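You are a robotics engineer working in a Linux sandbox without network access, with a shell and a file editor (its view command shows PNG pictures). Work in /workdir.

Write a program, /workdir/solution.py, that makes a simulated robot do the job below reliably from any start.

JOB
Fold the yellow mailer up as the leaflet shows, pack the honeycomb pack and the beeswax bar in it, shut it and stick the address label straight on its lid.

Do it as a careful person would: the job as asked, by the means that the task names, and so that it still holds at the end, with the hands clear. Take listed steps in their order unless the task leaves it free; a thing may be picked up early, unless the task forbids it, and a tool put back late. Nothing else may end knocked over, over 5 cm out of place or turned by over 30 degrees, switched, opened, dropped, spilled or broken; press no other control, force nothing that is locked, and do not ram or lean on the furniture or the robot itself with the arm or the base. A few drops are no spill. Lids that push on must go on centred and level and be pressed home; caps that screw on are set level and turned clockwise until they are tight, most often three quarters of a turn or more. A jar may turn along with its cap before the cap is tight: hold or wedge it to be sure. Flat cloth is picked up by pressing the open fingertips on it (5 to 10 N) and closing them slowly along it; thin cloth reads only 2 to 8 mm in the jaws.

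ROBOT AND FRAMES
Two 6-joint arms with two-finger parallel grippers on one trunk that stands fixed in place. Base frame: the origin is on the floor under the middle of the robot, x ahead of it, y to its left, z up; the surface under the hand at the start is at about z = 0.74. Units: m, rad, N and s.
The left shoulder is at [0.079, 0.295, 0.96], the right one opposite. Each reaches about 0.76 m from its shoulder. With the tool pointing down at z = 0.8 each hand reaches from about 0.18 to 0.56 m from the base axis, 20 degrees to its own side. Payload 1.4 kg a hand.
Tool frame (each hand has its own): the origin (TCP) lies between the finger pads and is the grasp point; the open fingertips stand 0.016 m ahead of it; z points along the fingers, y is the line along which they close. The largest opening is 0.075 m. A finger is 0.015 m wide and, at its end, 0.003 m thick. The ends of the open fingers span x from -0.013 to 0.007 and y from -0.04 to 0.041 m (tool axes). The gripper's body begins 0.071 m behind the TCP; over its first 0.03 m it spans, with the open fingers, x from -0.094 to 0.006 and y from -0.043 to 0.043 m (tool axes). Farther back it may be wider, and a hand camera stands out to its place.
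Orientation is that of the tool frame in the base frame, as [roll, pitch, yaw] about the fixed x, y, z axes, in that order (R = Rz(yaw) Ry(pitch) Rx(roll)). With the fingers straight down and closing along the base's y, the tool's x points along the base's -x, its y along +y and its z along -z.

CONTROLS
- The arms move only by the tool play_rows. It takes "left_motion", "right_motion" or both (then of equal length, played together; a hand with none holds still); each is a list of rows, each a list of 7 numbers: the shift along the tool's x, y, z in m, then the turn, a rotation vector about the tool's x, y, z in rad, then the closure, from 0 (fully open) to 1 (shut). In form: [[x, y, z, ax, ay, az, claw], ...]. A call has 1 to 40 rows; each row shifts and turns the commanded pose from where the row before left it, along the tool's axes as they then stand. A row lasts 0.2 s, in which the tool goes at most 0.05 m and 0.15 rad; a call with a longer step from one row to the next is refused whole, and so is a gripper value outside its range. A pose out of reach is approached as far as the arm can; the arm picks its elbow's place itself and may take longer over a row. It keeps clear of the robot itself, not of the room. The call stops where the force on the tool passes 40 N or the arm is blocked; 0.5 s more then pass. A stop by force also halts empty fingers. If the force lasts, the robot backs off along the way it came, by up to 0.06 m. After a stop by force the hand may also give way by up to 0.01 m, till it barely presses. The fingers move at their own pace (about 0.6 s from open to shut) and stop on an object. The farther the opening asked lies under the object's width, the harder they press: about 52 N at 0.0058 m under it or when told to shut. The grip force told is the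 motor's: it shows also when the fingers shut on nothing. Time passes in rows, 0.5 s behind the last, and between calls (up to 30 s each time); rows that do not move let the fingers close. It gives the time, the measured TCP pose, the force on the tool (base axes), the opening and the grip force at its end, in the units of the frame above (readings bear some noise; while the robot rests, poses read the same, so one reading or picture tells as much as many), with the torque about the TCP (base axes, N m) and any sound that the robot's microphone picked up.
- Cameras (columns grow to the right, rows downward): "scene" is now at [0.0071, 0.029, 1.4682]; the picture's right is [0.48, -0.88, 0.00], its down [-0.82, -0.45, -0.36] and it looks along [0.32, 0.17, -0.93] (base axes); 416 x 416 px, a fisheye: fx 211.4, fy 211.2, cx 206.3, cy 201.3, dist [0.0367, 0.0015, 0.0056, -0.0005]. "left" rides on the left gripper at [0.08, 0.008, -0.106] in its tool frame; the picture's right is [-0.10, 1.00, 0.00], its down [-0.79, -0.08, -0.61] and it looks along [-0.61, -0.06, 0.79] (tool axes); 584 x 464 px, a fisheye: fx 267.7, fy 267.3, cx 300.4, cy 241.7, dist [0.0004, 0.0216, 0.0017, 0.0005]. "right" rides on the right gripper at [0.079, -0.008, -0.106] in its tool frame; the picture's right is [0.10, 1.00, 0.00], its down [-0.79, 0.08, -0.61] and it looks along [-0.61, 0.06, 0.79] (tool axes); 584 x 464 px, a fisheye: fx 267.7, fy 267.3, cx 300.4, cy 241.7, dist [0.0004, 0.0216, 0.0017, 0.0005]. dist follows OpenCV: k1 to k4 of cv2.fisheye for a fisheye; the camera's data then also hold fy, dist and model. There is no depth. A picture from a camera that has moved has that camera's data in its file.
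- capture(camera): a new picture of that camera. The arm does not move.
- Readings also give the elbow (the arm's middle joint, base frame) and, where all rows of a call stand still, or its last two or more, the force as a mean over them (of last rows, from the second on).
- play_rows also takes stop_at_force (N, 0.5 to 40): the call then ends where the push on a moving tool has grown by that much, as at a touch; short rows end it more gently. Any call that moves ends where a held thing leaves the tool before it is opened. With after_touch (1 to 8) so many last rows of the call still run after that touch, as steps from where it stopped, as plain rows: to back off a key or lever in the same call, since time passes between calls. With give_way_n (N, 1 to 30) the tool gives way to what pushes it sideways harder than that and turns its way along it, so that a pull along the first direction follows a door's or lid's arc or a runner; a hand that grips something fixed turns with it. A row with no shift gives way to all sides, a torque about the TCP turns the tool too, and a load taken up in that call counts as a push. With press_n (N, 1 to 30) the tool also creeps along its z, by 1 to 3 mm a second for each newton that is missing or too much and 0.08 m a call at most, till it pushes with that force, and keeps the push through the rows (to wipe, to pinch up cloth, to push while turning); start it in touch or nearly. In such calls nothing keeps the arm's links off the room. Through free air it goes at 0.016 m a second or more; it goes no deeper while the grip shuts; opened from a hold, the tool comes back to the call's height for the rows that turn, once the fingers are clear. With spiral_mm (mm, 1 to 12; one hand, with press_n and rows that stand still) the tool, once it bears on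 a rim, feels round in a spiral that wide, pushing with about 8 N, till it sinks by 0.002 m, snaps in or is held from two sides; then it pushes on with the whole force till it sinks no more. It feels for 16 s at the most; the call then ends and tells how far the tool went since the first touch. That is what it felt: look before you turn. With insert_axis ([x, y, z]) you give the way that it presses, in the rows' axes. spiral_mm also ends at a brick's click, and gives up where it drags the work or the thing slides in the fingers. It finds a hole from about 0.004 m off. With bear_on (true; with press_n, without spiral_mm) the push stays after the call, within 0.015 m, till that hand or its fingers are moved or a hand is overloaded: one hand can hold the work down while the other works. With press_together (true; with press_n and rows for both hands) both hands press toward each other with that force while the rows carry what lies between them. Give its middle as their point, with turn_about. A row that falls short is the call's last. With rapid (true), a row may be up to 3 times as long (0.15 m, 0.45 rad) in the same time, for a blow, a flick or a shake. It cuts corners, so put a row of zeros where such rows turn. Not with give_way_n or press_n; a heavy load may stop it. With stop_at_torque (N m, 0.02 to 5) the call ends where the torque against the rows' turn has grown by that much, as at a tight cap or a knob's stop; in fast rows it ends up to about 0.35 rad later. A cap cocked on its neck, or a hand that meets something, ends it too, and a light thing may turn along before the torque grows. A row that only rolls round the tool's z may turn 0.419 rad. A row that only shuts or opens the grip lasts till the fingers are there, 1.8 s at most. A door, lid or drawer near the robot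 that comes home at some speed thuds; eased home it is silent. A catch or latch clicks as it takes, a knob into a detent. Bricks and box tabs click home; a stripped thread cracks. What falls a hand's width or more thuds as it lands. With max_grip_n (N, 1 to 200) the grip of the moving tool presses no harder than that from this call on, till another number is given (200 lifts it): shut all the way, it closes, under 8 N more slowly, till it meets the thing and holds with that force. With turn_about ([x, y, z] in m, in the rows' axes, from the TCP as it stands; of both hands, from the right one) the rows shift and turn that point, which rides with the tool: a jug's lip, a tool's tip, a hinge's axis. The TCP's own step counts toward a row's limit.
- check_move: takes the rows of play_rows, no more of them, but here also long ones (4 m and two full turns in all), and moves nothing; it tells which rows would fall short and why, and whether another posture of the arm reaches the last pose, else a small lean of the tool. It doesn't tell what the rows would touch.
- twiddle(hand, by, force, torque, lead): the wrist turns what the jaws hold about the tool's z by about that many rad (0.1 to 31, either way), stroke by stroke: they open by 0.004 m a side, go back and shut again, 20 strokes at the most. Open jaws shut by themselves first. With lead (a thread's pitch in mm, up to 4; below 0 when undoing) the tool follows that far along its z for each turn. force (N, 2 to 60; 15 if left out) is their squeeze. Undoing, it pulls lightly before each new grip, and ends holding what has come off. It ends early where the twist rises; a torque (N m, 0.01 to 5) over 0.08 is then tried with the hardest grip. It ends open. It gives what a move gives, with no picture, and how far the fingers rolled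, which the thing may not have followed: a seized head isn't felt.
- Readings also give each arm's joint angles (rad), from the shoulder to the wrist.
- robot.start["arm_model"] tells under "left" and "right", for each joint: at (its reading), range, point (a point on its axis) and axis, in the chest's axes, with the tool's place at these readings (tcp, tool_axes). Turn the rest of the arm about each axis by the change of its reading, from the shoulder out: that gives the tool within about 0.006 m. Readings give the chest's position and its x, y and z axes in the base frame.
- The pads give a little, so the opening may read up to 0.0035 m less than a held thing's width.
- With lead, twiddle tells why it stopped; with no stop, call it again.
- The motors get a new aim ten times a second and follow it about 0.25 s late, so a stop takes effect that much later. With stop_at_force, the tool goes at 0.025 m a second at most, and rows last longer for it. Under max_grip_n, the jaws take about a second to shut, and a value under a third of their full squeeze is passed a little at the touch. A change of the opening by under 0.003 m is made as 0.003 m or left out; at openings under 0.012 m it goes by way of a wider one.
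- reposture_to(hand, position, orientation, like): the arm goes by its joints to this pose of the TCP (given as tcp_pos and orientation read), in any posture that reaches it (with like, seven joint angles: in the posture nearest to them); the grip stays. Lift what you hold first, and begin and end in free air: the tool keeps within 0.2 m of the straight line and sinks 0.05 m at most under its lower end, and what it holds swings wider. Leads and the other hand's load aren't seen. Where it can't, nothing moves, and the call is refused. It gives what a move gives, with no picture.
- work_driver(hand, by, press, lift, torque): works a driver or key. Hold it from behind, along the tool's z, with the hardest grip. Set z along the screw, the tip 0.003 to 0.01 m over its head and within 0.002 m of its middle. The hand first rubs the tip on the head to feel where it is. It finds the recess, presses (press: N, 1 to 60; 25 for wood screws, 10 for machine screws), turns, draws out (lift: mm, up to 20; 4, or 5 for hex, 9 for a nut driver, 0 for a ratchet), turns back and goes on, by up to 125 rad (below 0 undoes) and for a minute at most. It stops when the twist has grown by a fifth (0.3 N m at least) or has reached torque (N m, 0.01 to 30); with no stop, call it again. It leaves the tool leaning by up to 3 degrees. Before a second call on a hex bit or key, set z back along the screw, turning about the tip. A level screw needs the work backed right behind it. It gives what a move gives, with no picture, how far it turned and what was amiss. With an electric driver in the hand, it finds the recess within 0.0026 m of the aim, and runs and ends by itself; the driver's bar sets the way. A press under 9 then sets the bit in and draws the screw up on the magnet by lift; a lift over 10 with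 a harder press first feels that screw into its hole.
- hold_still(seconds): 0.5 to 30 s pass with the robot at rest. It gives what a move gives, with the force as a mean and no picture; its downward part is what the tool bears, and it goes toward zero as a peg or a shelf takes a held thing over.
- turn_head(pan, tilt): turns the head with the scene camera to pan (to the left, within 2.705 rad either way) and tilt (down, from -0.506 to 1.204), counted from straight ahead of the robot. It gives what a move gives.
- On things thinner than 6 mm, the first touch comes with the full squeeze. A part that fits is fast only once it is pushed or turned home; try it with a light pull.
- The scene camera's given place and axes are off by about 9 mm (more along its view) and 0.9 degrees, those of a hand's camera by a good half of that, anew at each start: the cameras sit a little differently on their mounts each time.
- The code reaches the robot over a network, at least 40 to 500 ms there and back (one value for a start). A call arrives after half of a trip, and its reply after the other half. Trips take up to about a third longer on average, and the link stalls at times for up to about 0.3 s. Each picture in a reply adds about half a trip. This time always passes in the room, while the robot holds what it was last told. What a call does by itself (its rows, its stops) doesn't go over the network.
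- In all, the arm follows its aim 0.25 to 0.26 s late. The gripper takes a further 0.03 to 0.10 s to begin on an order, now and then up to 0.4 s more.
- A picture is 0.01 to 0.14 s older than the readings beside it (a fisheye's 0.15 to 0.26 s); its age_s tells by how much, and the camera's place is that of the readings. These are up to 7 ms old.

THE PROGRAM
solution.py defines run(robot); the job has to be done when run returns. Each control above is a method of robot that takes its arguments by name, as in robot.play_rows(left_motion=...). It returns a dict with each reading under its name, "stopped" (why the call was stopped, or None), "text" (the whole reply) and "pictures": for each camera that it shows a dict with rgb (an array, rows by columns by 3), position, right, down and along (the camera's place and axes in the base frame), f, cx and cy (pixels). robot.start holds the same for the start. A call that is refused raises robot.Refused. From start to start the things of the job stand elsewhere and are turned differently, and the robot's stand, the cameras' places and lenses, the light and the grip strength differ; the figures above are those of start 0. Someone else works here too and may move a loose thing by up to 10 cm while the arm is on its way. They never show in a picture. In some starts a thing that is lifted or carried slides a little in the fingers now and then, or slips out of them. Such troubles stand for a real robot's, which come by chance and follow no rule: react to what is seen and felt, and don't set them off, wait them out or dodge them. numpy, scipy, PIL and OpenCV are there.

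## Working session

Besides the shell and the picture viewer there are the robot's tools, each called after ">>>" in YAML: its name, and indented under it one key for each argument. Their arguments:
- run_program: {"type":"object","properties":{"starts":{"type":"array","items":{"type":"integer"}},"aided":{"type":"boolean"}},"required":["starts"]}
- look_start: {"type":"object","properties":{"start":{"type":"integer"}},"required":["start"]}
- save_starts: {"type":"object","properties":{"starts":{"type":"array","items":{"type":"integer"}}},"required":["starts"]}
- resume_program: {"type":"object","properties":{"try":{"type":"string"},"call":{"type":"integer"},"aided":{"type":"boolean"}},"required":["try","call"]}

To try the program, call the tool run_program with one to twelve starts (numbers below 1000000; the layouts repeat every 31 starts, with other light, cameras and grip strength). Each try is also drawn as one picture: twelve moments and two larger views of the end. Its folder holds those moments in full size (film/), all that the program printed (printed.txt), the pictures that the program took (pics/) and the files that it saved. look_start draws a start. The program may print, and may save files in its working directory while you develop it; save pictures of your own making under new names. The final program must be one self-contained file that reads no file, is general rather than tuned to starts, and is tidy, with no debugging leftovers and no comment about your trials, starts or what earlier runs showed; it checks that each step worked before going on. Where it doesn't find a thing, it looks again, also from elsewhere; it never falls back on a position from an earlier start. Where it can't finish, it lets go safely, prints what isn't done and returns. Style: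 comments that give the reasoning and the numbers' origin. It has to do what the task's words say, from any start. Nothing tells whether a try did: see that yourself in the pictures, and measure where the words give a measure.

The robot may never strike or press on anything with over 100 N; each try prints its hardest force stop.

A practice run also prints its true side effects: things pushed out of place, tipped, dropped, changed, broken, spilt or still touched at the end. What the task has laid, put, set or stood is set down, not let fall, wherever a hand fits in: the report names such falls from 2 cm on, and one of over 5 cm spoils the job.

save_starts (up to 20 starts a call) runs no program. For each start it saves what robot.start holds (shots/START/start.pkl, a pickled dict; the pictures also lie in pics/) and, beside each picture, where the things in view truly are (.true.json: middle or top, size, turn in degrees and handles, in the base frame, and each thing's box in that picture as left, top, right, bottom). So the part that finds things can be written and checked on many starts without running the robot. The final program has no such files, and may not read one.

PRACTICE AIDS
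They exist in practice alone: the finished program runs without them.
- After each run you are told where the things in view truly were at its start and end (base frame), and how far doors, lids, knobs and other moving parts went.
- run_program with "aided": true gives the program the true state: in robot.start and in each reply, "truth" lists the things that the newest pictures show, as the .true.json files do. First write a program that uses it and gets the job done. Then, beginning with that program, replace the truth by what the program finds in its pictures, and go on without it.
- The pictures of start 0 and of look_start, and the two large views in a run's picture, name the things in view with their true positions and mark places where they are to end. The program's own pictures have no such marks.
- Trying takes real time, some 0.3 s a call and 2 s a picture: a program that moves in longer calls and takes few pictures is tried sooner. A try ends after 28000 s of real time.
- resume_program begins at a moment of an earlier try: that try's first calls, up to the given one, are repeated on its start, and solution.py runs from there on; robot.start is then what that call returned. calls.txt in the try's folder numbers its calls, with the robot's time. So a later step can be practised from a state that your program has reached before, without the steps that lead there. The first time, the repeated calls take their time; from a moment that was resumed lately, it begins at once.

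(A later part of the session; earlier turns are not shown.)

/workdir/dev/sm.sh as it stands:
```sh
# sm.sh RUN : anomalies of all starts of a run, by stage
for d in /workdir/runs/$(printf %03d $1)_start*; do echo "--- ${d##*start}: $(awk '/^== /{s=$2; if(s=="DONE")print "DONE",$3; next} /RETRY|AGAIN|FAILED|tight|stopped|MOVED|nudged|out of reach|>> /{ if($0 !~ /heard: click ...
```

>>> run_program:
  starts: [15,21,23,17,40,42,44,101,146,213,312,419]
  aided: true

```text
start 15: the program ran to its end; ended at 1425 s after 583 calls; force stops 1, the hardest at 40 N; side effects: none; picture: runs/064_start15/film.png
truly, at the start (base frame, m): yellow mailer middle [0.45, 0.047, 0.741], turned -153.0 degrees; honeycomb pack middle [0.371, 0.278, 0.753], turned -71.0 degrees; yellow mailer inside top [0.452, 0.043, 0.743], turned -153.0 degrees; beeswax bar middle [0.486, 0.274, 0.75], turned -111.0 degrees; address label middle [0.343, -0.415, 0.815], turned -104.0 degrees; yellow mailer right back ear middle [0.383, -0.086, 0.741], turned to 0.0 degrees (shut 90.0, open 0.0); yellow mailer right wall top middle [0.308, -0.027, 0.741], turned to 0.0 degrees (shut 90.0, open 0.0); yellow mailer right inner wall middle [0.28, -0.042, 0.741], turned to 0.0 degrees (shut 90.0, open 0.0); yellow mailer front wall middle [0.41, 0.125, 0.741], turned to 0.0 degrees (shut 90.0, open 0.0); yellow mailer right outer wall middle [0.337, -0.012, 0.741], turned to -0.0 degrees (shut 90.0, open 0.0); yellow mailer right front ear middle [0.303, 0.068, 0.741], turned to -0.0 degrees (shut 90.0, open 0.0); yellow mailer right lid wing middle [0.435, -0.159, 0.741], turned to 0.0 degrees (shut 90.0, open 0.0); yellow mailer left front ear middle [0.518, 0.179, 0.741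], turned to -0.0 degrees (shut 90.0, open 0.0); yellow mailer back wall middle [0.491, -0.032, 0.741], turned to -0.0 degrees (shut 90.0, open 0.0); yellow mailer lid middle [0.531, -0.108, 0.741], turned to -0.0 degrees (shut 90.0, open 0.0); yellow mailer left outer wall middle [0.563, 0.106, 0.741], turned to -0.0 degrees (shut 90.0, open 0.0)
truly, at the end (base frame, m): yellow mailer middle [0.387, 0.071, 0.741], turned -48.0 degrees; address label middle [0.401, 0.047, 0.799], turned -55.0 degrees; label feeder middle [0.385, -0.425, 0.777], turned -104.0 degrees; suction nozzle middle [0.4, 0.816, 0.765], turned -90.0 degrees; yellow mailer left wall top middle [0.324, 0.142, 0.8], turned to 83.0 degrees (shut 90.0, open 0.0); yellow mailer left outer wall middle [0.322, 0.145, 0.771], turned to 89.6 degrees (shut 90.0, open 0.0)
truly, parts that move: yellow mailer right back ear turns from 90 (shut) to 0 (open) degrees: 0 at the start, 0 to 154.9 on the way, 89.5 at the end; yellow mailer right wall top turns from 90 (shut) to 0 (open) degrees: 0 at the start, -0.2 to 99.3 on the way, 86.8 at the end; yellow mailer right inner wall turns from 90 (shut) to 0 (open) degrees: 0 at the start, 0 to 109.7 on the way, 92.5 at the end; yellow mailer front wall turns from 90 (shut) to 0 (open) degrees: 0 at the start, 0 to 146.7 on the way, 89.3 at the end; yellow mailer right outer wall turns from 90 (shut) to 0 (open) degrees: -0 at the start, -0 to 90.5 on the way, 89.5 at the end; yellow mailer right front ear turns from 90 (shut) to 0 (open) degrees: -0 at the start, -27.9 to 154.7 on the way, 89.6 at the end; yellow mailer right lid wing turns from 90 (shut) to 0 (open) degrees: 0 at the start, 0 to 163.8 on the way, 89 at the end; yellow mailer left front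 ear turns from 90 (shut) to 0 (open) degrees: -0 at the start, -27.9 to 155.7 on the way, 89.7 at the end

start 21: the program ran to its end; ended at 1107 s after 521 calls; force stops 0; side effects: none; picture: runs/064_start21/film.png
truly, at the start (base frame, m): yellow mailer middle [0.435, -0.075, 0.741], turned -101.0 degrees; honeycomb pack middle [0.483, 0.292, 0.753], turned -90.0 degrees; yellow mailer inside top [0.438, -0.076, 0.743], turned -101.0 degrees; beeswax bar middle [0.278, 0.114, 0.75], turned -138.0 degrees; address label middle [0.519, -0.328, 0.815], turned -96.0 degrees; yellow mailer right front ear middle [0.327, -0.178, 0.741], turned to -0.0 degrees (shut 90.0, open 0.0); yellow mailer right outer wall middle [0.411, -0.2, 0.741], turned to -0.0 degrees (shut 90.0, open 0.0); yellow mailer right wall top middle [0.405, -0.232, 0.741], turned to 0.0 degrees (shut 90.0, open 0.0); yellow mailer right inner wall middle [0.399, -0.263, 0.741], turned to 0.0 degrees (shut 90.0, open 0.0); yellow mailer left front ear middle [0.371, 0.06, 0.741], turned to -0.0 degrees (shut 90.0, open 0.0); yellow mailer front wall middle [0.348, -0.059, 0.741], turned to 0.0 degrees (shut 90.0, open 0.0); yellow mailer right back ear middle [0.498, -0.21, 0.741], turned to 0.0 degrees (shut 90.0, open 0.0); yellow mailer left wall top middle [0.464, 0.082, 0.741], turned to 0.0 degrees (shut 90.0, open 0.0); yellow mailer left outer wall middle [0.458, 0.05, 0.741], turned to -0.0 degrees (shut 90.0, open 0.0); yellow mailer left inner wall middle [0.47, 0.113, 0.741], turned to 0.0 degrees (shut 90.0, open 0.0); yellow mailer back wall middle [0.521, -0.091, 0.741], turned to -0.0 degrees (shut 90.0, open 0.0)
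truly, at the end (base frame, m): yellow mailer middle [0.386, 0.072, 0.741], turned -47.0 degrees; address label middle [0.401, 0.052, 0.799], turned -48.0 degrees; suction nozzle middle [0.4, 0.816, 0.765], turned -90.0 degrees; label feeder middle [0.562, -0.332, 0.777], turned -96.0 degrees; yellow mailer left wall top middle [0.321, 0.142, 0.8], turned to 82.6 degrees (shut 90.0, open 0.0); yellow mailer left outer wall middle [0.319, 0.144, 0.771], turned to 89.6 degrees (shut 90.0, open 0.0)
truly, parts that move: yellow mailer right front ear turns from 90 (shut) to 0 (open) degrees: -0 at the start, -27.5 to 155.7 on the way, 89.6 at the end; yellow mailer right outer wall turns from 90 (shut) to 0 (open) degrees: -0 at the start, -0 to 90.5 on the way, 89.5 at the end; yellow mailer right wall top turns from 90 (shut) to 0 (open) degrees: 0 at the start, 0 to 99.1 on the way, 88.1 at the end; yellow mailer right inner wall turns from 90 (shut) to 0 (open) degrees: 0 at the start, 0 to 106.7 on the way, 91.2 at the end; yellow mailer left front ear turns from 90 (shut) to 0 (open) degrees: -0 at the start, -27.5 to 155.1 on the way, 89.6 at the end; yellow mailer front wall turns from 90 (shut) to 0 (open) degrees: 0 at the start, 0 to 146.2 on the way, 89.3 at the end; yellow mailer right back ear turns from 90 (shut) to 0 (open) degrees: 0 at the start, 0 to 154.6 on the way, 89.5 at the end; yellow mailer left wall top turns from 90 (shut) to 0 (open) degrees: 0 at the start, -0.7 to 98.8 on the way, 82.6 at the end

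start 23: the program ran to its end; ended at 795 s after 350 calls; force stops 2, the hardest at 52 N; side effects: none; picture: runs/064_start23/film.png
truly, at the start (base frame, m): yellow mailer middle [0.359, -0.012, 0.741], turned -89.0 degrees; honeycomb pack middle [0.346, 0.441, 0.753], turned -119.0 degrees; yellow mailer inside top [0.363, -0.011, 0.743], turned -89.0 degrees; beeswax bar middle [0.333, 0.31, 0.75], turned 158.0 degrees; address label middle [0.385, -0.329, 0.815], turned -125.0 degrees; yellow mailer right outer wall middle [0.36, -0.139, 0.741], turned to -0.0 degrees (shut 90.0, open 0.0); yellow mailer right front ear middle [0.274, -0.133, 0.741], turned to -0.0 degrees (shut 90.0, open 0.0); yellow mailer right wall top middle [0.361, -0.171, 0.741], turned to 0.0 degrees (shut 90.0, open 0.0); yellow mailer front wall middle [0.271, -0.012, 0.741], turned to 0.0 degrees (shut 90.0, open 0.0); yellow mailer right inner wall middle [0.361, -0.203, 0.741], turned to 0.0 degrees (shut 90.0, open 0.0); yellow mailer right back ear middle [0.447, -0.132, 0.741], turned to 0.0 degrees (shut 90.0, open 0.0); yellow mailer back wall middle [0.447, -0.011, 0.741], turned to -0.0 degrees (shut 90.0, open 0.0); yellow mailer left inner wall middle [0.357, 0.18, 0.741], turned to 0.0 degrees (shut 90.0, open 0.0); yellow mailer left front ear middle [0.271, 0.109, 0.741], turned to -0.0 degrees (shut 90.0, open 0.0); yellow mailer left outer wall middle [0.358, 0.116, 0.741], turned to -0.0 degrees (shut 90.0, open 0.0); yellow mailer right lid wing middle [0.536, -0.118, 0.741], turned to 0.0 degrees (shut 90.0, open 0.0)
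truly, at the end (base frame, m): yellow mailer middle [0.398, -0.034, 0.741], turned -87.0 degrees; honeycomb pack middle [0.346, 0.441, 0.753], turned -119.0 degrees; yellow mailer inside top [0.402, -0.034, 0.743], turned -87.0 degrees; beeswax bar middle [0.333, 0.31, 0.75], turned 158.0 degrees; address label middle [0.385, -0.329, 0.815], turned -125.0 degrees; label feeder middle [0.421, -0.353, 0.777], turned -125.0 degrees; yellow mailer right inner wall middle [0.407, -0.226, 0.742], turned to -0.1 degrees (shut 90.0, open 0.0); suction nozzle middle [0.4, 0.866, 0.765], turned -90.0 degrees; yellow mailer right wall top middle [0.406, -0.194, 0.742], turned to 0.2 degrees (shut 90.0, open 0.0)
truly, parts that move: yellow mailer right outer wall turns from 90 (shut) to 0 (open) degrees: -0 at the start, -0 to 1.8 on the way, 0.4 at the end; yellow mailer right front ear turns from 90 (shut) to 0 (open) degrees: -0 at the start, -25.1 to 155.3 on the way, 91.3 at the end; yellow mailer right wall top turns from 90 (shut) to 0 (open) degrees: 0 at the start, 0 to 0.5 on the way, 0.2 at the end; yellow mailer front wall turns from 90 (shut) to 0 (open) degrees: 0 at the start, 0 to 145.4 on the way, 78.8 at the end; yellow mailer right inner wall turns from 90 (shut) to 0 (open) degrees: 0 at the start, -0.1 to 0 on the way, -0.1 at the end; yellow mailer right back ear turns from 90 (shut) to 0 (open) degrees: 0 at the start, 0 to 154.6 on the way, 91.4 at the end; yellow mailer back wall turns from 90 (shut) to 0 (open) degrees: -0 at the start, -0.6 to 89.7 on the way, 44.3 at the end; yellow mailer left inner wall turns from 90 (shut) to 0 (open) degrees: 0 at the start, -1.9 to 123.3 on the way, 67.2 at the end

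start 17: the program ran to its end; ended at 1347 s after 542 calls; force stops 0; side effects: none; picture: runs/064_start17/film.png
truly, at the start (base frame, m): yellow mailer middle [0.388, -0.061, 0.741], turned -41.0 degrees; honeycomb pack middle [0.314, 0.279, 0.753], turned -92.0 degrees; yellow mailer inside top [0.391, -0.058, 0.743], turned -41.0 degrees; beeswax bar middle [0.346, 0.413, 0.75], turned 11.0 degrees; address label middle [0.496, -0.329, 0.815], turned -62.0 degrees; yellow mailer front wall middle [0.331, -0.127, 0.741], turned to 0.0 degrees (shut 90.0, open 0.0); yellow mailer left back ear middle [0.355, 0.084, 0.741], turned to 0.0 degrees (shut 90.0, open 0.0); yellow mailer left inner wall middle [0.244, 0.065, 0.741], turned to 0.0 degrees (shut 90.0, open 0.0); yellow mailer left wall top middle [0.268, 0.044, 0.741], turned to 0.0 degrees (shut 90.0, open 0.0); yellow mailer left front ear middle [0.24, -0.047, 0.741], turned to -0.0 degrees (shut 90.0, open 0.0); yellow mailer left outer wall middle [0.293, 0.023, 0.741], turned to -0.0 degrees (shut 90.0, open 0.0); yellow mailer left lid wing middle [0.423, 0.142, 0.741], turned to 0.0 degrees (shut 90.0, open 0.0); yellow mailer right front ear middle [0.422, -0.206, 0.741], turned to -0.0 degrees (shut 90.0, open 0.0); yellow mailer back wall middle [0.447, 0.005, 0.741], turned to -0.0 degrees (shut 90.0, open 0.0); yellow mailer right outer wall middle [0.484, -0.146, 0.741], turned to -0.0 degrees (shut 90.0, open 0.0); yellow mailer right wall top middle [0.509, -0.167, 0.741], turned to 0.0 degrees (shut 90.0, open 0.0)
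truly, at the end (base frame, m): yellow mailer middle [0.391, 0.066, 0.741], turned -49.0 degrees; address label middle [0.404, 0.049, 0.799], turned -49.0 degrees; label feeder middle [0.534, -0.309, 0.777], turned -62.0 degrees; yellow mailer left wall top middle [0.328, 0.138, 0.8], turned to 84.8 degrees (shut 90.0, open 0.0); yellow mailer left outer wall middle [0.326, 0.141, 0.771], turned to 89.5 degrees (shut 90.0, open 0.0)
truly, parts that move: yellow mailer front wall turns from 90 (shut) to 0 (open) degrees: 0 at the start, 0 to 147.6 on the way, 89.3 at the end; yellow mailer left back ear turns from 90 (shut) to 0 (open) degrees: 0 at the start, 0 to 149.2 on the way, 89.5 at the end; yellow mailer left inner wall turns from 90 (shut) to 0 (open) degrees: 0 at the start, 0 to 105.3 on the way, 94.4 at the end; yellow mailer left wall top turns from 90 (shut) to 0 (open) degrees: 0 at the start, -0.1 to 99.3 on the way, 84.8 at the end; yellow mailer left front ear turns from 90 (shut) to 0 (open) degrees: -0 at the start, -30.7 to 155.6 on the way, 89.6 at the end; yellow mailer left outer wall turns from 90 (shut) to 0 (open) degrees: -0 at the start, -0 to 90.4 on the way, 89.5 at the end; yellow mailer left lid wing turns from 90 (shut) to 0 (open) degrees: 0 at the start, 0 to 166.4 on the way, 96.7 at the end; yellow mailer right front ear turns from 90 (shut) to 0 (open) degrees: -0 at the start, -30.7 to 155.9 on the way, 89.8 at the end

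start 40: the program ran to its end; ended at 964 s after 413 calls; force stops 1, the hardest at 42 N; side effects: none; picture: runs/064_start40/film.png
truly, at the start (base frame, m): yellow mailer middle [0.401, -0.023, 0.741], turned -131.0 degrees; honeycomb pack middle [0.389, 0.322, 0.753], turned -110.0 degrees; yellow mailer inside top [0.404, -0.026, 0.743], turned -131.0 degrees; beeswax bar middle [0.54, 0.26, 0.75], turned -31.0 degrees; address label middle [0.46, -0.429, 0.815], turned -55.0 degrees; yellow mailer right back ear middle [0.387, -0.171, 0.741], turned to 0.0 degrees (shut 90.0, open 0.0); yellow mailer right outer wall middle [0.318, -0.119, 0.741], turned to -0.0 degrees (shut 90.0, open 0.0); yellow mailer right wall top middle [0.296, -0.143, 0.741], turned to 0.0 degrees (shut 90.0, open 0.0); yellow mailer right inner wall middle [0.275, -0.167, 0.741], turned to 0.0 degrees (shut 90.0, open 0.0); yellow mailer right lid wing middle [0.462, -0.22, 0.741], turned to 0.0 degrees (shut 90.0, open 0.0); yellow mailer back wall middle [0.468, -0.081, 0.741], turned to -0.0 degrees (shut 90.0, open 0.0); yellow mailer front wall middle [0.335, 0.035, 0.741], turned to 0.0 degrees (shut 90.0, open 0.0); yellow mailer right front ear middle [0.256, -0.057, 0.741], turned to -0.0 degrees (shut 90.0, open 0.0); yellow mailer left front ear middle [0.416, 0.125, 0.741], turned to -0.0 degrees (shut 90.0, open 0.0); yellow mailer lid middle [0.533, -0.138, 0.741], turned to -0.0 degrees (shut 90.0, open 0.0); yellow mailer left outer wall middle [0.485, 0.073, 0.741], turned to -0.0 degrees (shut 90.0, open 0.0)
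truly, at the end (base frame, m): yellow mailer middle [0.386, 0.06, 0.741], turned -91.0 degrees; honeycomb pack middle [0.431, 0.287, 0.753], turned -110.0 degrees; yellow mailer inside top [0.39, 0.06, 0.743], turned -91.0 degrees; beeswax bar middle [0.388, 0.017, 0.753], turned -1.0 degrees; address label middle [0.46, -0.429, 0.815], turned -55.0 degrees; label feeder middle [0.495, -0.404, 0.777], turned -55.0 degrees; suction nozzle middle [0.45, 0.816, 0.765], turned -90.0 degrees; yellow mailer left lid wing middle [0.448, 0.167, 0.858], turned to 0.1 degrees (shut 90.0, open 0.0); yellow mailer left wall top middle [0.387, 0.155, 0.8], turned to 82.9 degrees (shut 90.0, open 0.0)
truly, parts that move: yellow mailer right back ear turns from 90 (shut) to 0 (open) degrees: 0 at the start, 0 to 153.4 on the way, 89.5 at the end; yellow mailer right outer wall turns from 90 (shut) to 0 (open) degrees: -0 at the start, -0 to 90.4 on the way, 89.6 at the end; yellow mailer right wall top turns from 90 (shut) to 0 (open) degrees: 0 at the start, 0 to 99 on the way, 79.8 at the end; yellow mailer right inner wall turns from 90 (shut) to 0 (open) degrees: 0 at the start, 0 to 110.2 on the way, 99.3 at the end; yellow mailer right lid wing turns from 90 (shut) to 0 (open) degrees: 0 at the start, 0 to 0.2 on the way, 0.1 at the end; yellow mailer back wall turns from 90 (shut) to 0 (open) degrees: -0 at the start, -0 to 89.1 on the way, 89.1 at the end; yellow mailer front wall turns from 90 (shut) to 0 (open) degrees: 0 at the start, 0 to 145.6 on the way, 89.1 at the end; yellow mailer right front ear turns from 90 (shut) to 0 (open) degrees: -0 at the start, -25.8 to 155.1 on the way, 89.5 at the end

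start 42: the program ran to its end; ended at 1004 s after 453 calls; force stops 0; side effects: hp mailer flap is still touched; picture: runs/064_start42/film.png
truly, at the start (base frame, m): yellow mailer middle [0.444, -0.156, 0.741], turned -121.0 degrees; honeycomb pack middle [0.57, 0.262, 0.753], turned 104.0 degrees; yellow mailer inside top [0.448, -0.158, 0.743], turned -121.0 degrees; beeswax bar middle [0.428, 0.095, 0.75], turned 24.0 degrees; address label middle [0.473, -0.472, 0.815], turned -70.0 degrees; yellow mailer right front ear middle [0.308, -0.216, 0.741], turned to -0.0 degrees (shut 90.0, open 0.0); yellow mailer right outer wall middle [0.379, -0.266, 0.741], turned to -0.0 degrees (shut 90.0, open 0.0); yellow mailer front wall middle [0.369, -0.111, 0.741], turned to 0.0 degrees (shut 90.0, open 0.0); yellow mailer right wall top middle [0.362, -0.293, 0.741], turned to 0.0 degrees (shut 90.0, open 0.0); yellow mailer right inner wall middle [0.346, -0.321, 0.741], turned to 0.0 degrees (shut 90.0, open 0.0); yellow mailer right back ear middle [0.456, -0.305, 0.741], turned to 0.0 degrees (shut 90.0, open 0.0); yellow mailer back wall middle [0.52, -0.201, 0.741], turned to -0.0 degrees (shut 90.0, open 0.0); yellow mailer left front ear middle [0.432, -0.008, 0.741], turned to -0.0 degrees (shut 90.0, open 0.0); yellow mailer left outer wall middle [0.509, -0.047, 0.741], turned to -0.0 degrees (shut 90.0, open 0.0); yellow mailer right lid wing middle [0.539, -0.339, 0.741], turned to 0.0 degrees (shut 90.0, open 0.0); yellow mailer lid middle [0.594, -0.246, 0.741], turned to -0.0 degrees (shut 90.0, open 0.0)
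truly, at the end (base frame, m): yellow mailer middle [0.278, 0.069, 0.717], turned -89.0 degrees; honeycomb pack middle [0.256, 0.094, 0.719], turned -179.0 degrees; address label middle [0.473, -0.472, 0.815], turned -70.0 degrees; label feeder middle [0.513, -0.457, 0.777], turned -70.0 degrees; yellow mailer left lid wing middle [0.231, 0.153, 0.823], turned to 97.4 degrees (shut 90.0, open 0.0); yellow mailer left wall top middle [0.241, 0.164, 0.762], turned to 82.6 degrees (shut 90.0, open 0.0); suction nozzle middle [0.5, 0.766, 0.765], turned -90.0 degrees; yellow mailer left outer wall middle [0.259, 0.167, 0.739], turned to 89.6 degrees (shut 90.0, open 0.0)
truly, parts that move: yellow mailer right front ear turns from 90 (shut) to 0 (open) degrees: -0 at the start, -23.2 to 154.7 on the way, 89.5 at the end; yellow mailer right outer wall turns from 90 (shut) to 0 (open) degrees: -0 at the start, -0 to 90.4 on the way, 89.6 at the end; yellow mailer front wall turns from 90 (shut) to 0 (open) degrees: 0 at the start, 0 to 144.7 on the way, 89.5 at the end; yellow mailer right wall top turns from 90 (shut) to 0 (open) degrees: 0 at the start, 0 to 98.8 on the way, 81.6 at the end; yellow mailer right inner wall turns from 90 (shut) to 0 (open) degrees: 0 at the start, -0.3 to 107.1 on the way, 97.6 at the end; yellow mailer right back ear turns from 90 (shut) to 0 (open) degrees: 0 at the start, 0 to 152.2 on the way, 89.5 at the end; yellow mailer back wall turns from 90 (shut) to 0 (open) degrees: -0 at the start, -0 to 91.3 on the way, 89.6 at the end; yellow mailer left front ear turns from 90 (shut) to 0 (open) degrees: -0 at the start, -23.2 to 155.9 on the way, 89.5 at the end

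start 44: the program ran to its end; ended at 1188 s after 528 calls; force stops 0; side effects: none; picture: runs/064_start44/film.png
truly, at the start (base frame, m): yellow mailer middle [0.365, 0.019, 0.741], turned -85.0 degrees; honeycomb pack middle [0.504, 0.275, 0.753], turned 177.0 degrees; yellow mailer inside top [0.369, 0.02, 0.743], turned -85.0 degrees; beeswax bar middle [0.482, 0.368, 0.75], turned 90.0 degrees; address label middle [0.419, -0.299, 0.815], turned -80.0 degrees; yellow mailer right front ear middle [0.289, -0.109, 0.741], turned to -0.0 degrees (shut 90.0, open 0.0); yellow mailer front wall middle [0.277, 0.011, 0.741], turned to 0.0 degrees (shut 90.0, open 0.0); yellow mailer right outer wall middle [0.376, -0.108, 0.741], turned to -0.0 degrees (shut 90.0, open 0.0); yellow mailer right wall top middle [0.379, -0.14, 0.741], turned to 0.0 degrees (shut 90.0, open 0.0); yellow mailer right inner wall middle [0.382, -0.172, 0.741], turned to 0.0 degrees (shut 90.0, open 0.0); yellow mailer right back ear middle [0.462, -0.093, 0.741], turned to 0.0 degrees (shut 90.0, open 0.0); yellow mailer left front ear middle [0.268, 0.132, 0.741], turned to -0.0 degrees (shut 90.0, open 0.0); yellow mailer back wall middle [0.453, 0.027, 0.741], turned to -0.0 degrees (shut 90.0, open 0.0); yellow mailer left outer wall middle [0.353, 0.146, 0.741], turned to -0.0 degrees (shut 90.0, open 0.0); label feeder middle [0.462, -0.291, 0.777], turned -80.0 degrees; yellow mailer left wall top middle [0.35, 0.179, 0.741], turned to 0.0 degrees (shut 90.0, open 0.0)
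truly, at the end (base frame, m): yellow mailer middle [0.397, 0.062, 0.741], turned -50.0 degrees; address label middle [0.413, 0.048, 0.799], turned -50.0 degrees; label feeder middle [0.462, -0.291, 0.777], turned -80.0 degrees; yellow mailer left wall top middle [0.335, 0.135, 0.8], turned to 81.8 degrees (shut 90.0, open 0.0)
truly, parts that move: yellow mailer right front ear turns from 90 (shut) to 0 (open) degrees: -0 at the start, -23.4 to 155.3 on the way, 89.6 at the end; yellow mailer front wall turns from 90 (shut) to 0 (open) degrees: 0 at the start, 0 to 144.7 on the way, 89.3 at the end; yellow mailer right outer wall turns from 90 (shut) to 0 (open) degrees: -0 at the start, -0 to 90.4 on the way, 89.6 at the end; yellow mailer right wall top turns from 90 (shut) to 0 (open) degrees: 0 at the start, -0.8 to 99.3 on the way, 81.5 at the end; yellow mailer right inner wall turns from 90 (shut) to 0 (open) degrees: 0 at the start, -0.6 to 110.6 on the way, 97.7 at the end; yellow mailer right back ear turns from 90 (shut) to 0 (open) degrees: 0 at the start, 0 to 155.5 on the way, 89.5 at the end; yellow mailer left front ear turns from 90 (shut) to 0 (open) degrees: -0 at the start, -23.4 to 155.5 on the way, 89.6 at the end; yellow mailer back wall turns from 90 (shut) to 0 (open) degrees: -0 at the start, -0.1 to 91.3 on the way, 91.1 at the end

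start 101: the program ran to its end; ended at 992 s after 451 calls; force stops 0; side effects: none; picture: runs/064_start101/film.png
truly, at the start (base frame, m): yellow mailer middle [0.394, 0.112, 0.741], turned 117.0 degrees; honeycomb pack middle [0.553, 0.401, 0.753], turned 6.0 degrees; yellow mailer inside top [0.39, 0.11, 0.743], turned 117.0 degrees; beeswax bar middle [0.4, 0.381, 0.75], turned -61.0 degrees; address label middle [0.326, -0.195, 0.815], turned -73.0 degrees; yellow mailer lid middle [0.238, 0.034, 0.741], turned to -0.0 degrees (shut 90.0, open 0.0); yellow mailer left lid wing middle [0.285, -0.064, 0.741], turned to 0.0 degrees (shut 90.0, open 0.0); yellow mailer back wall middle [0.315, 0.073, 0.741], turned to -0.0 degrees (shut 90.0, open 0.0); yellow mailer tuck flap middle [0.164, -0.003, 0.741], turned to -0.0 degrees (shut 90.0, open 0.0); yellow mailer left back ear middle [0.37, -0.035, 0.741], turned to 0.0 degrees (shut 90.0, open 0.0); yellow mailer right lid wing middle [0.188, 0.13, 0.741], turned to 0.0 degrees (shut 90.0, open 0.0); yellow mailer right back ear middle [0.262, 0.181, 0.741], turned to 0.0 degrees (shut 90.0, open 0.0); label feeder middle [0.367, -0.182, 0.777], turned -73.0 degrees; yellow mailer left outer wall middle [0.451, -0.002, 0.741], turned to -0.0 degrees (shut 90.0, open 0.0); yellow mailer left wall top middle [0.465, -0.031, 0.741], turned to 0.0 degrees (shut 90.0, open 0.0); yellow mailer left inner wall middle [0.48, -0.059, 0.741], turned to 0.0 degrees (shut 90.0, open 0.0)
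truly, at the end (base frame, m): yellow mailer middle [0.384, 0.072, 0.741], turned -90.0 degrees; honeycomb pack middle [0.4, 0.502, 0.753], turned 1.0 degrees; yellow mailer inside top [0.388, 0.072, 0.743], turned -90.0 degrees; beeswax bar middle [0.284, 0.585, 0.75], turned -179.0 degrees; address label middle [0.326, -0.195, 0.815], turned -73.0 degrees; label feeder middle [0.367, -0.182, 0.777], turned -73.0 degrees; yellow mailer left lid wing middle [0.443, 0.18, 0.858], turned to 0.3 degrees (shut 90.0, open 0.0); yellow mailer left wall top middle [0.383, 0.167, 0.8], turned to 84.6 degrees (shut 90.0, open 0.0); yellow mailer left front ear middle [0.35, 0.166, 0.77], turned to 89.5 degrees (shut 90.0, open 0.0); yellow mailer left outer wall middle [0.383, 0.17, 0.771], turned to 89.5 degrees (shut 90.0, open 0.0)
truly, parts that move: yellow mailer lid turns from 90 (shut) to 0 (open) degrees: -0 at the start, -0.1 to 0.6 on the way, 0.4 at the end; yellow mailer left lid wing turns from 90 (shut) to 0 (open) degrees: 0 at the start, 0 to 0.4 on the way, 0.3 at the end; yellow mailer back wall turns from 90 (shut) to 0 (open) degrees: -0 at the start, -0.6 to 89.2 on the way, 89.2 at the end; yellow mailer tuck flap turns from 90 (shut) to 0 (open) degrees: -0 at the start, -0 to 0.3 on the way, 0.2 at the end; yellow mailer left back ear turns from 90 (shut) to 0 (open) degrees: 0 at the start, 0 to 153.9 on the way, 89.5 at the end; yellow mailer right lid wing turns from 90 (shut) to 0 (open) degrees: 0 at the start, 0 to 0.3 on the way, 0.2 at the end; yellow mailer right back ear turns from 90 (shut) to 0 (open) degrees: 0 at the start, 0 to 153.4 on the way, 89.5 at the end; yellow mailer left outer wall turns from 90 (shut) to 0 (open) degrees: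 -0 at the start, -0 to 90.4 on the way, 89.5 at the end

start 146: the program ran to its end; ended at 1327 s after 505 calls; force stops 0; side effects: none; picture: runs/064_start146/film.png
truly, at the start (base frame, m): yellow mailer middle [0.352, 0.092, 0.741], turned -83.0 degrees; honeycomb pack middle [0.294, 0.4, 0.753], turned -153.0 degrees; yellow mailer inside top [0.356, 0.092, 0.743], turned -83.0 degrees; beeswax bar middle [0.447, 0.405, 0.75], turned 180.0 degrees; address label middle [0.337, -0.225, 0.815], turned -120.0 degrees; yellow mailer right front ear middle [0.28, -0.039, 0.741], turned to -0.0 degrees (shut 90.0, open 0.0); yellow mailer right outer wall middle [0.366, -0.035, 0.741], turned to -0.0 degrees (shut 90.0, open 0.0); yellow mailer front wall middle [0.265, 0.082, 0.741], turned to 0.0 degrees (shut 90.0, open 0.0); yellow mailer right wall top middle [0.37, -0.067, 0.741], turned to 0.0 degrees (shut 90.0, open 0.0); yellow mailer right inner wall middle [0.374, -0.099, 0.741], turned to 0.0 degrees (shut 90.0, open 0.0); yellow mailer right back ear middle [0.452, -0.019, 0.741], turned to 0.0 degrees (shut 90.0, open 0.0); yellow mailer left inner wall middle [0.33, 0.282, 0.741], turned to 0.0 degrees (shut 90.0, open 0.0); yellow mailer left wall top middle [0.334, 0.25, 0.741], turned to 0.0 degrees (shut 90.0, open 0.0); yellow mailer back wall middle [0.439, 0.102, 0.741], turned to -0.0 degrees (shut 90.0, open 0.0); yellow mailer left outer wall middle [0.337, 0.218, 0.741], turned to -0.0 degrees (shut 90.0, open 0.0); yellow mailer left front ear middle [0.252, 0.202, 0.741], turned to -0.0 degrees (shut 90.0, open 0.0)
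truly, at the end (base frame, m): yellow mailer middle [0.398, 0.069, 0.741], turned -49.0 degrees; address label middle [0.408, 0.052, 0.799], turned -50.0 degrees; label feeder middle [0.374, -0.247, 0.777], turned -120.0 degrees; fuel cartridge middle [0.43, -0.85, 0.805], turned -90.0 degrees; yellow mailer left wall top middle [0.335, 0.141, 0.8], turned to 82.8 degrees (shut 90.0, open 0.0); yellow mailer left outer wall middle [0.333, 0.144, 0.771], turned to 89.6 degrees (shut 90.0, open 0.0)
truly, parts that move: yellow mailer right front ear turns from 90 (shut) to 0 (open) degrees: -0 at the start, -24.9 to 156.1 on the way, 89.7 at the end; yellow mailer right outer wall turns from 90 (shut) to 0 (open) degrees: -0 at the start, -0 to 90.5 on the way, 89.6 at the end; yellow mailer front wall turns from 90 (shut) to 0 (open) degrees: 0 at the start, 0 to 145.3 on the way, 89.4 at the end; yellow mailer right wall top turns from 90 (shut) to 0 (open) degrees: 0 at the start, -0.1 to 99.2 on the way, 83.8 at the end; yellow mailer right inner wall turns from 90 (shut) to 0 (open) degrees: 0 at the start, -0.1 to 105.3 on the way, 95.5 at the end; yellow mailer right back ear turns from 90 (shut) to 0 (open) degrees: 0 at the start, 0 to 153.4 on the way, 89.5 at the end; yellow mailer left inner wall turns from 90 (shut) to 0 (open) degrees: 0 at the start, 0 to 107.8 on the way, 96.4 at the end; yellow mailer left wall top turns from 90 (shut) to 0 (open) degrees: 0 at the start, -0.2 to 99 on the way, 82.8 at the end

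start 213: the program ran to its end; ended at 1474 s after 567 calls; force stops 0; side effects: none; picture: runs/064_start213/film.png
truly, at the start (base frame, m): yellow mailer middle [0.382, 0.02, 0.741], turned 35.0 degrees; honeycomb pack middle [0.395, 0.488, 0.753], turned 27.0 degrees; yellow mailer inside top [0.38, 0.023, 0.743], turned 35.0 degrees; beeswax bar middle [0.509, 0.477, 0.75], turned 52.0 degrees; address label middle [0.313, -0.221, 0.815], turned -92.0 degrees; yellow mailer left back ear middle [0.233, 0.021, 0.741], turned to 0.0 degrees (shut 90.0, open 0.0); yellow mailer left outer wall middle [0.278, -0.053, 0.741], turned to -0.0 degrees (shut 90.0, open 0.0); yellow mailer left wall top middle [0.252, -0.072, 0.741], turned to 0.0 degrees (shut 90.0, open 0.0); yellow mailer left inner wall middle [0.226, -0.091, 0.741], turned to 0.0 degrees (shut 90.0, open 0.0); yellow mailer back wall middle [0.331, 0.092, 0.741], turned to -0.0 degrees (shut 90.0, open 0.0); yellow mailer left lid wing middle [0.193, 0.101, 0.741], turned to 0.0 degrees (shut 90.0, open 0.0); yellow mailer left front ear middle [0.334, -0.121, 0.741], turned to -0.0 degrees (shut 90.0, open 0.0); yellow mailer lid middle [0.282, 0.163, 0.741], turned to -0.0 degrees (shut 90.0, open 0.0); yellow mailer front wall middle [0.433, -0.051, 0.741], turned to 0.0 degrees (shut 90.0, open 0.0); label feeder middle [0.356, -0.222, 0.777], turned -92.0 degrees; yellow mailer right back ear middle [0.431, 0.161, 0.741], turned to 0.0 degrees (shut 90.0, open 0.0)
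truly, at the end (base frame, m): yellow mailer middle [0.389, 0.061, 0.741], turned -50.0 degrees; address label middle [0.403, 0.045, 0.799], turned -51.0 degrees; label feeder middle [0.356, -0.222, 0.777], turned -92.0 degrees; yellow mailer left wall top middle [0.327, 0.134, 0.8], turned to 82.8 degrees (shut 90.0, open 0.0); yellow mailer left outer wall middle [0.325, 0.137, 0.771], turned to 89.6 degrees (shut 90.0, open 0.0)
truly, parts that move: yellow mailer left back ear turns from 90 (shut) to 0 (open) degrees: 0 at the start, 0 to 149.7 on the way, 89.5 at the end; yellow mailer left outer wall turns from 90 (shut) to 0 (open) degrees: -0 at the start, -0 to 90.4 on the way, 89.6 at the end; yellow mailer left wall top turns from 90 (shut) to 0 (open) degrees: 0 at the start, -0.1 to 99 on the way, 82.8 at the end; yellow mailer left inner wall turns from 90 (shut) to 0 (open) degrees: 0 at the start, 0 to 110 on the way, 96.4 at the end; yellow mailer back wall turns from 90 (shut) to 0 (open) degrees: -0 at the start, -1.2 to 91.3 on the way, 91.1 at the end; yellow mailer left lid wing turns from 90 (shut) to 0 (open) degrees: 0 at the start, 0 to 165.7 on the way, 96.6 at the end; yellow mailer left front ear turns from 90 (shut) to 0 (open) degrees: -0 at the start, -27.2 to 155.3 on the way, 89.6 at the end; yellow mailer lid turns from 90 (shut) to 0 (open) degrees: -0 at the start, -0.8 to 91.2 on the way, 91.2 at the end

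start 312: the program ran to its end; ended at 1318 s after 596 calls; force stops 0; side effects: none; picture: runs/064_start312/film.png
truly, at the start (base frame, m): yellow mailer middle [0.474, 0.051, 0.741], turned 158.0 degrees; honeycomb pack middle [0.474, 0.35, 0.753], turned -31.0 degrees; yellow mailer inside top [0.473, 0.048, 0.743], turned 158.0 degrees; beeswax bar middle [0.666, 0.22, 0.75], turned -119.0 degrees; address label middle [0.629, -0.254, 0.815], turned -87.0 degrees; yellow mailer right front ear middle [0.394, 0.177, 0.741], turned to -0.0 degrees (shut 90.0, open 0.0); yellow mailer right inner wall middle [0.296, 0.122, 0.741], turned to -0.0 degrees (shut 90.0, open 0.0); yellow mailer right wall top middle [0.326, 0.11, 0.741], turned to -0.0 degrees (shut 90.0, open 0.0); yellow mailer right lid wing middle [0.309, -0.072, 0.741], turned to 0.0 degrees (shut 90.0, open 0.0); yellow mailer right outer wall middle [0.356, 0.098, 0.741], turned to -0.0 degrees (shut 90.0, open 0.0); yellow mailer right back ear middle [0.33, 0.015, 0.741], turned to 0.0 degrees (shut 90.0, open 0.0); yellow mailer lid middle [0.41, -0.111, 0.741], turned to -0.0 degrees (shut 90.0, open 0.0); yellow mailer tuck flap middle [0.379, -0.188, 0.741], turned to -0.0 degrees (shut 90.0, open 0.0); yellow mailer front wall middle [0.507, 0.133, 0.741], turned to 0.0 degrees (shut 90.0, open 0.0); yellow mailer back wall middle [0.442, -0.031, 0.741], turned to -0.0 degrees (shut 90.0, open 0.0); yellow mailer left lid wing middle [0.51, -0.152, 0.741], turned to 0.0 degrees (shut 90.0, open 0.0)
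truly, at the end (base frame, m): yellow mailer middle [0.414, 0.066, 0.741], turned -50.0 degrees; address label middle [0.427, 0.048, 0.799], turned -50.0 degrees; yellow mailer left wall top middle [0.353, 0.139, 0.8], turned to 83.2 degrees (shut 90.0, open 0.0)
truly, parts that move: yellow mailer right front ear turns from 90 (shut) to 0 (open) degrees: -0 at the start, -26.5 to 155.1 on the way, 89.6 at the end; yellow mailer right inner wall turns from 90 (shut) to 0 (open) degrees: -0 at the start, -0.6 to 108.6 on the way, 96.5 at the end; yellow mailer right wall top turns from 90 (shut) to 0 (open) degrees: -0 at the start, -0.1 to 99.4 on the way, 82.8 at the end; yellow mailer right lid wing turns from 90 (shut) to 0 (open) degrees: 0 at the start, 0 to 164 on the way, 94.6 at the end; yellow mailer right outer wall turns from 90 (shut) to 0 (open) degrees: -0 at the start, -0 to 90.4 on the way, 89.6 at the end; yellow mailer right back ear turns from 90 (shut) to 0 (open) degrees: 0 at the start, 0 to 152.7 on the way, 89.5 at the end; yellow mailer lid turns from 90 (shut) to 0 (open) degrees: -0 at the start, -0.5 to 91.2 on the way, 91.2 at the end; yellow mailer tuck flap turns from 90 (shut) to 0 (open) degrees: -0 at the start, -0.1 to 123.4 on the way, 88.3 at the end

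start 419: the program ran to its end; ended at 1127 s after 504 calls; force stops 0; side effects: none; picture: runs/064_start419/film.png
truly, at the start (base frame, m): yellow mailer middle [0.417, 0.108, 0.741], turned -92.0 degrees; honeycomb pack middle [0.348, 0.468, 0.753], turned -18.0 degrees; yellow mailer inside top [0.421, 0.108, 0.743], turned -92.0 degrees; beeswax bar middle [0.59, 0.345, 0.75], turned -79.0 degrees; address label middle [0.539, -0.226, 0.815], turned -103.0 degrees; yellow mailer right front ear middle [0.325, -0.009, 0.741], turned to -0.0 degrees (shut 90.0, open 0.0); yellow mailer left front ear middle [0.335, 0.233, 0.741], turned to -0.0 degrees (shut 90.0, open 0.0); yellow mailer right wall top middle [0.41, -0.051, 0.741], turned to 0.0 degrees (shut 90.0, open 0.0); yellow mailer right inner wall middle [0.408, -0.083, 0.741], turned to 0.0 degrees (shut 90.0, open 0.0); yellow mailer right outer wall middle [0.411, -0.019, 0.741], turned to -0.0 degrees (shut 90.0, open 0.0); yellow mailer left outer wall middle [0.422, 0.236, 0.741], turned to -0.0 degrees (shut 90.0, open 0.0); yellow mailer left wall top middle [0.423, 0.268, 0.741], turned to 0.0 degrees (shut 90.0, open 0.0); yellow mailer front wall middle [0.329, 0.112, 0.741], turned to 0.0 degrees (shut 90.0, open 0.0); yellow mailer left inner wall middle [0.425, 0.3, 0.741], turned to 0.0 degrees (shut 90.0, open 0.0); yellow mailer left back ear middle [0.508, 0.226, 0.741], turned to 0.0 degrees (shut 90.0, open 0.0); yellow mailer right back ear middle [0.498, -0.016, 0.741], turned to 0.0 degrees (shut 90.0, open 0.0)
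truly, at the end (base frame, m): yellow mailer middle [0.392, 0.067, 0.741], turned -49.0 degrees; address label middle [0.407, 0.05, 0.799], turned -49.0 degrees; yellow mailer left wall top middle [0.33, 0.139, 0.8], turned to 82.5 degrees (shut 90.0, open 0.0); yellow mailer left outer wall middle [0.328, 0.141, 0.771], turned to 89.6 degrees (shut 90.0, open 0.0)
truly, parts that move: yellow mailer right front ear turns from 90 (shut) to 0 (open) degrees: -0 at the start, -26.5 to 155.5 on the way, 89.6 at the end; yellow mailer left front ear turns from 90 (shut) to 0 (open) degrees: -0 at the start, -26.5 to 155 on the way, 89.6 at the end; yellow mailer right wall top turns from 90 (shut) to 0 (open) degrees: 0 at the start, 0 to 99.2 on the way, 91.5 at the end; yellow mailer right inner wall turns from 90 (shut) to 0 (open) degrees: 0 at the start, 0 to 107.1 on the way, 87.8 at the end; yellow mailer right outer wall turns from 90 (shut) to 0 (open) degrees: -0 at the start, -0 to 90.4 on the way, 89.5 at the end; yellow mailer left outer wall turns from 90 (shut) to 0 (open) degrees: -0 at the start, -0 to 90.4 on the way, 89.6 at the end; yellow mailer left wall top turns from 90 (shut) to 0 (open) degrees: 0 at the start, -0.8 to 99.1 on the way, 82.5 at the end; yellow mailer front wall turns from 90 (shut) to 0 (open) degrees: 0 at the start, 0 to 145.8 on the way, 89.3 at the end
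```

```bash
cd /workdir/dev; W=110 ./sm.sh 64 | cut -c1-900
```

```text
--- 101: bring: >> stopped in row 5 (left hand): the held thing left the tool; the commanded pose is now the measured o;bring: (left hand): the held thing left the tool; the commanded pose is now the measured one [];bring:AGAIN the bar has slipped out of the fingers;bring: MOVED bar [0.3799, 0.4213, 0.75] -44.6 -> [0.3293, 0.4648, 0.75] -43.6 0;bring:AGAIN the bar is not where it was;rfe:tight left 0.58;lr: >> stopped in row 8 (left hand): the held thing left the tool; the commanded pose is now the measured one;lr: (left hand): the held thing left the tool; the commanded pose is now the measured one [];pack:tight left 0.3;pack: MOVED bar [0.2931, 0.4739, 0.75] -178.3 -> [0.2957, 0.5809, 0.75] -178.3 0;pack:313 nudged l:[-512.5 -102.8 42.5] lag[ 1.2 -0.2 -2.5] F[-0.7 0.5 -3.2] w0.0 g43 M(-2,-0,1);pack:AGAIN the left hand does not reach there;pack:tight left 0.3;pack: MOVED bar [0.2957, 0.
--- 146: front:tight left 0.27;rfe:tight left 0.59;pack:tight left 0.78;pack:tight travel left 0.69 0.9;pack:tight left 0.3;pack: MOVED pack [0.2877, 0.4, 0.753] -153.3 -> [0.384, 0.4555, 0.753] -153.3 0;pack:265 nudged l:[-384.2 -3.6 50.4] lag[-1.3 2.3 -1.6] F[ 0.3 0.6 -1.6] w0.0 g43;pack:AGAIN the left hand does not reach there;pack:tight left 0.72;pack:tight travel left 0.64 0.9;turn: MOVED pack [0.3851, 0.1074, 0.756] 177.7 -> [0.366, 0.0906, 0.757] -139.3 0;turn: MOVED bar [0.3887, 0.0354, 0.753] 176.7 -> [0.4177, 0.0403, 0.753] -139.3 0;DONE 1326.3;
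--- 15: bring: >> stopped in row 12 (left hand): the held thing left the tool; the commanded pose is now the measured ;bring: (left hand): the held thing left the tool; the commanded pose is now the measured one [];bring:AGAIN the bar has slipped out of the fingers;bring: MOVED bar [0.4686, 0.3451, 0.75] -50.4 -> [0.4791, 0.418, 0.75] -49.4 0;bring:AGAIN the bar is not where it was;front: (right hand): the force on the tool passed its limit at 40 N ;front:RETRY a hand has met something in its way {'front': 20};rfe:tight left 0.68;pack:tight left 0.78;pack:tight left 0.72;turn: MOVED pack [0.4035, 0.0965, 0.756] -0.3 -> [0.3712, 0.0862, 0.757] 41.7 0;label:FAILED Unfinished('the label does not lie straight in its place');
--- 17: rfe:tight left 0.67;pack:tight left 0.78;pack:tight left 0.72;turn: MOVED pack [0.4002, 0.1109, 0.756] -0.5 -> [0.37, 0.0902, 0.759] 39.5 1;turn: MOVED bar [0.4015, 0.0379, 0.753] 0.5 -> [0.4195, 0.0367, 0.754] 41.5 1;DONE 1346.6;
--- 21: front:tight left 0.72;rfe:tight left 0.65;pack:tight left 0.78;pack:tight left 0.72;turn: MOVED pack [0.3903, 0.0858, 0.756] 1.8 -> [0.3702, 0.0832, 0.759] 41.8 1;DONE 1107.3;
--- 213: rfe:tight left 0.6;pack:tight left 0.78;pack:tight left 0.72;turn: MOVED pack [0.3923, 0.1025, 0.756] -2.5 -> [0.3695, 0.0938, 0.758] 41.5 1;turn: MOVED bar [0.3832, 0.0312, 0.753] -3.5 -> [0.4131, 0.037, 0.754] 41.5 1;DONE 1473.4;
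--- 23: rfe:tight left 0.7;lr:RETRY None {'back': 46, 'left outer': 0, 'left top': 0, 'left inner': 0};lr: (left hand): the force on the tool passed its limit at 52 N ;lr: >> stopped in row 3 (left hand): the held thing left the tool; the commanded pose is now the measured one;lr: (left hand): the held thing left the tool; the commanded pose is now the measured one [];lr:RETRY a hand has met something in its way {'back': 46, 'left outer': 52, 'left top': 42, 'left inner': 66};lr: (left hand): the force on the tool passed its limit at 42 N ;lr:RETRY a hand has met something in its way {'back': 46, 'left outer': 52, 'left top': 42, 'left inner': 66};lr:RETRY None {'back': 46, 'left outer': 52, 'left top': 42, 'left inner': 66};lr:FAILED Unfinished('the card springs back');
--- 312: bring:tight left 0.3;bring: MOVED bar [0.6629, 0.2226, 0.75] -118.6 -> [0.5537, 0.2527, 0.75] -118.6 0;bring:46 nudged l:[ -3.1 -213.3 43.9] lag[ 1.3 -0.9 -1.1] F[-2.3 -0.3 -1.5] w0.0 g44;bring:AGAIN the left hand does not reach there;rfe:tight left 0.62;pack:tight left 0.78;pack:tight left 0.72;turn: MOVED pack [0.4165, 0.0996, 0.756] -2.0 -> [0.3975, 0.0916, 0.757] 40.0 0;turn: MOVED bar [0.4125, 0.0286, 0.753] -3.0 -> [0.4425, 0.0366, 0.753] 39.0 0;DONE 1317.4;
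--- 40: rfe:tight left 0.66;lr: (left hand): the force on the tool passed its limit at 42 N ;pack:tight left 0.78;pack:tight left 0.3;pack: MOVED pack [0.3934, 0.3246, 0.753] -109.2 -> [0.4339, 0.2901, 0.753] -109.2 0;pack:284 nudged l:[-223.3 35.2 49.9] lag[ 1.3 0.7 -2.1] F[-0.4 -0.1 -2.2] w0.0 g44 M(-4,-1,1);pack:AGAIN the left hand does not reach there;pack:tight left 0.3;pack: MOVED pack [0.4339, 0.2901, 0.753] -109.2 -> [0.4206, 0.243, 0.753] -109.2 0;pack:289 nudged l:[-178.4 28.3 50.1] lag[ 1. 0.4 -1.9] F[-0.6 1. -1.7] w0.0 g44 M(-4,-1,1);pack:AGAIN the left hand does not reach there;pack:tight left 0.3;pack: MOVED pack [0.4206, 0.243, 0.753] -109.2 -> [0.4219, 0.289, 0.753] -108.2 0;pack:295 nudged l:[-228.4 27.8 50.1] lag[ 1.3 2. -1.9] F[ 1. -0.7 -2.4] w0.0 g44 M(-4,-2,1);pack:AGAIN the left hand does not reach there;pack:tight left 0.3;pack: MOVED pack [0.4219, 0.289, 0.753] -1
--- 419: rfe:tight left 0.61;pack:tight left 0.3;pack: MOVED bar [0.5885, 0.3483, 0.75] -79.2 -> [0.4805, 0.3517, 0.75] -79.2 0;pack:256 nudged l:[-275.9 82.1 43.6] lag[-0.8 -1.6 -1.4] F[-0.6 0.2 -1. ] w0.0 g41 M(-2,-2,-0);pack:AGAIN the left hand does not reach there;pack:tight left 0.78;pack:tight left 0.72;turn: MOVED pack [0.3976, 0.105, 0.756] -0.2 -> [0.3695, 0.0932, 0.757] 40.8 0;turn: MOVED bar [0.3993, 0.035, 0.753] -1.2 -> [0.4183, 0.042, 0.753] 39.8 0;DONE 1126.4;
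--- 42: pack:tight left 0.78;pack:tight left 0.72;close: MOVED pack [0.4081, 0.0954, 0.756] 180.5 -> [0.3271, 0.0937, 0.756] -175.5 0;close: MOVED bar [0.4187, 0.0255, 0.753] -0.5 -> [0.3447, 0.0238, 0.753] 4.5 0;close: MOVED pack [0.3211, 0.0936, 0.759] -174.5 -> [0.2541, 0.095, 0.72] -177.5 37;close: MOVED bar [0.3407, 0.0238, 0.758] 6.5 -> [0.2547, 0.025, 0.716] 2.5 37;close:FAILED Unfinished('the mailer was not found');
--- 44: front:tight left 0.36;rfe:tight left 0.62;pack:tight left 0.62;pack:tight travel left 0.75 0.9;pack:tight left 0.72;pack:tight travel left 0.65 0.9;turn: MOVED pack [0.397, 0.1016, 0.756] 178.5 -> [0.3743, 0.09, 0.757] -139.5 0;turn: MOVED bar [0.3918, 0.0324, 0.753] -1.5 -> [0.4177, 0.0361, 0.753] 40.5 0;DONE 1188.0;
```

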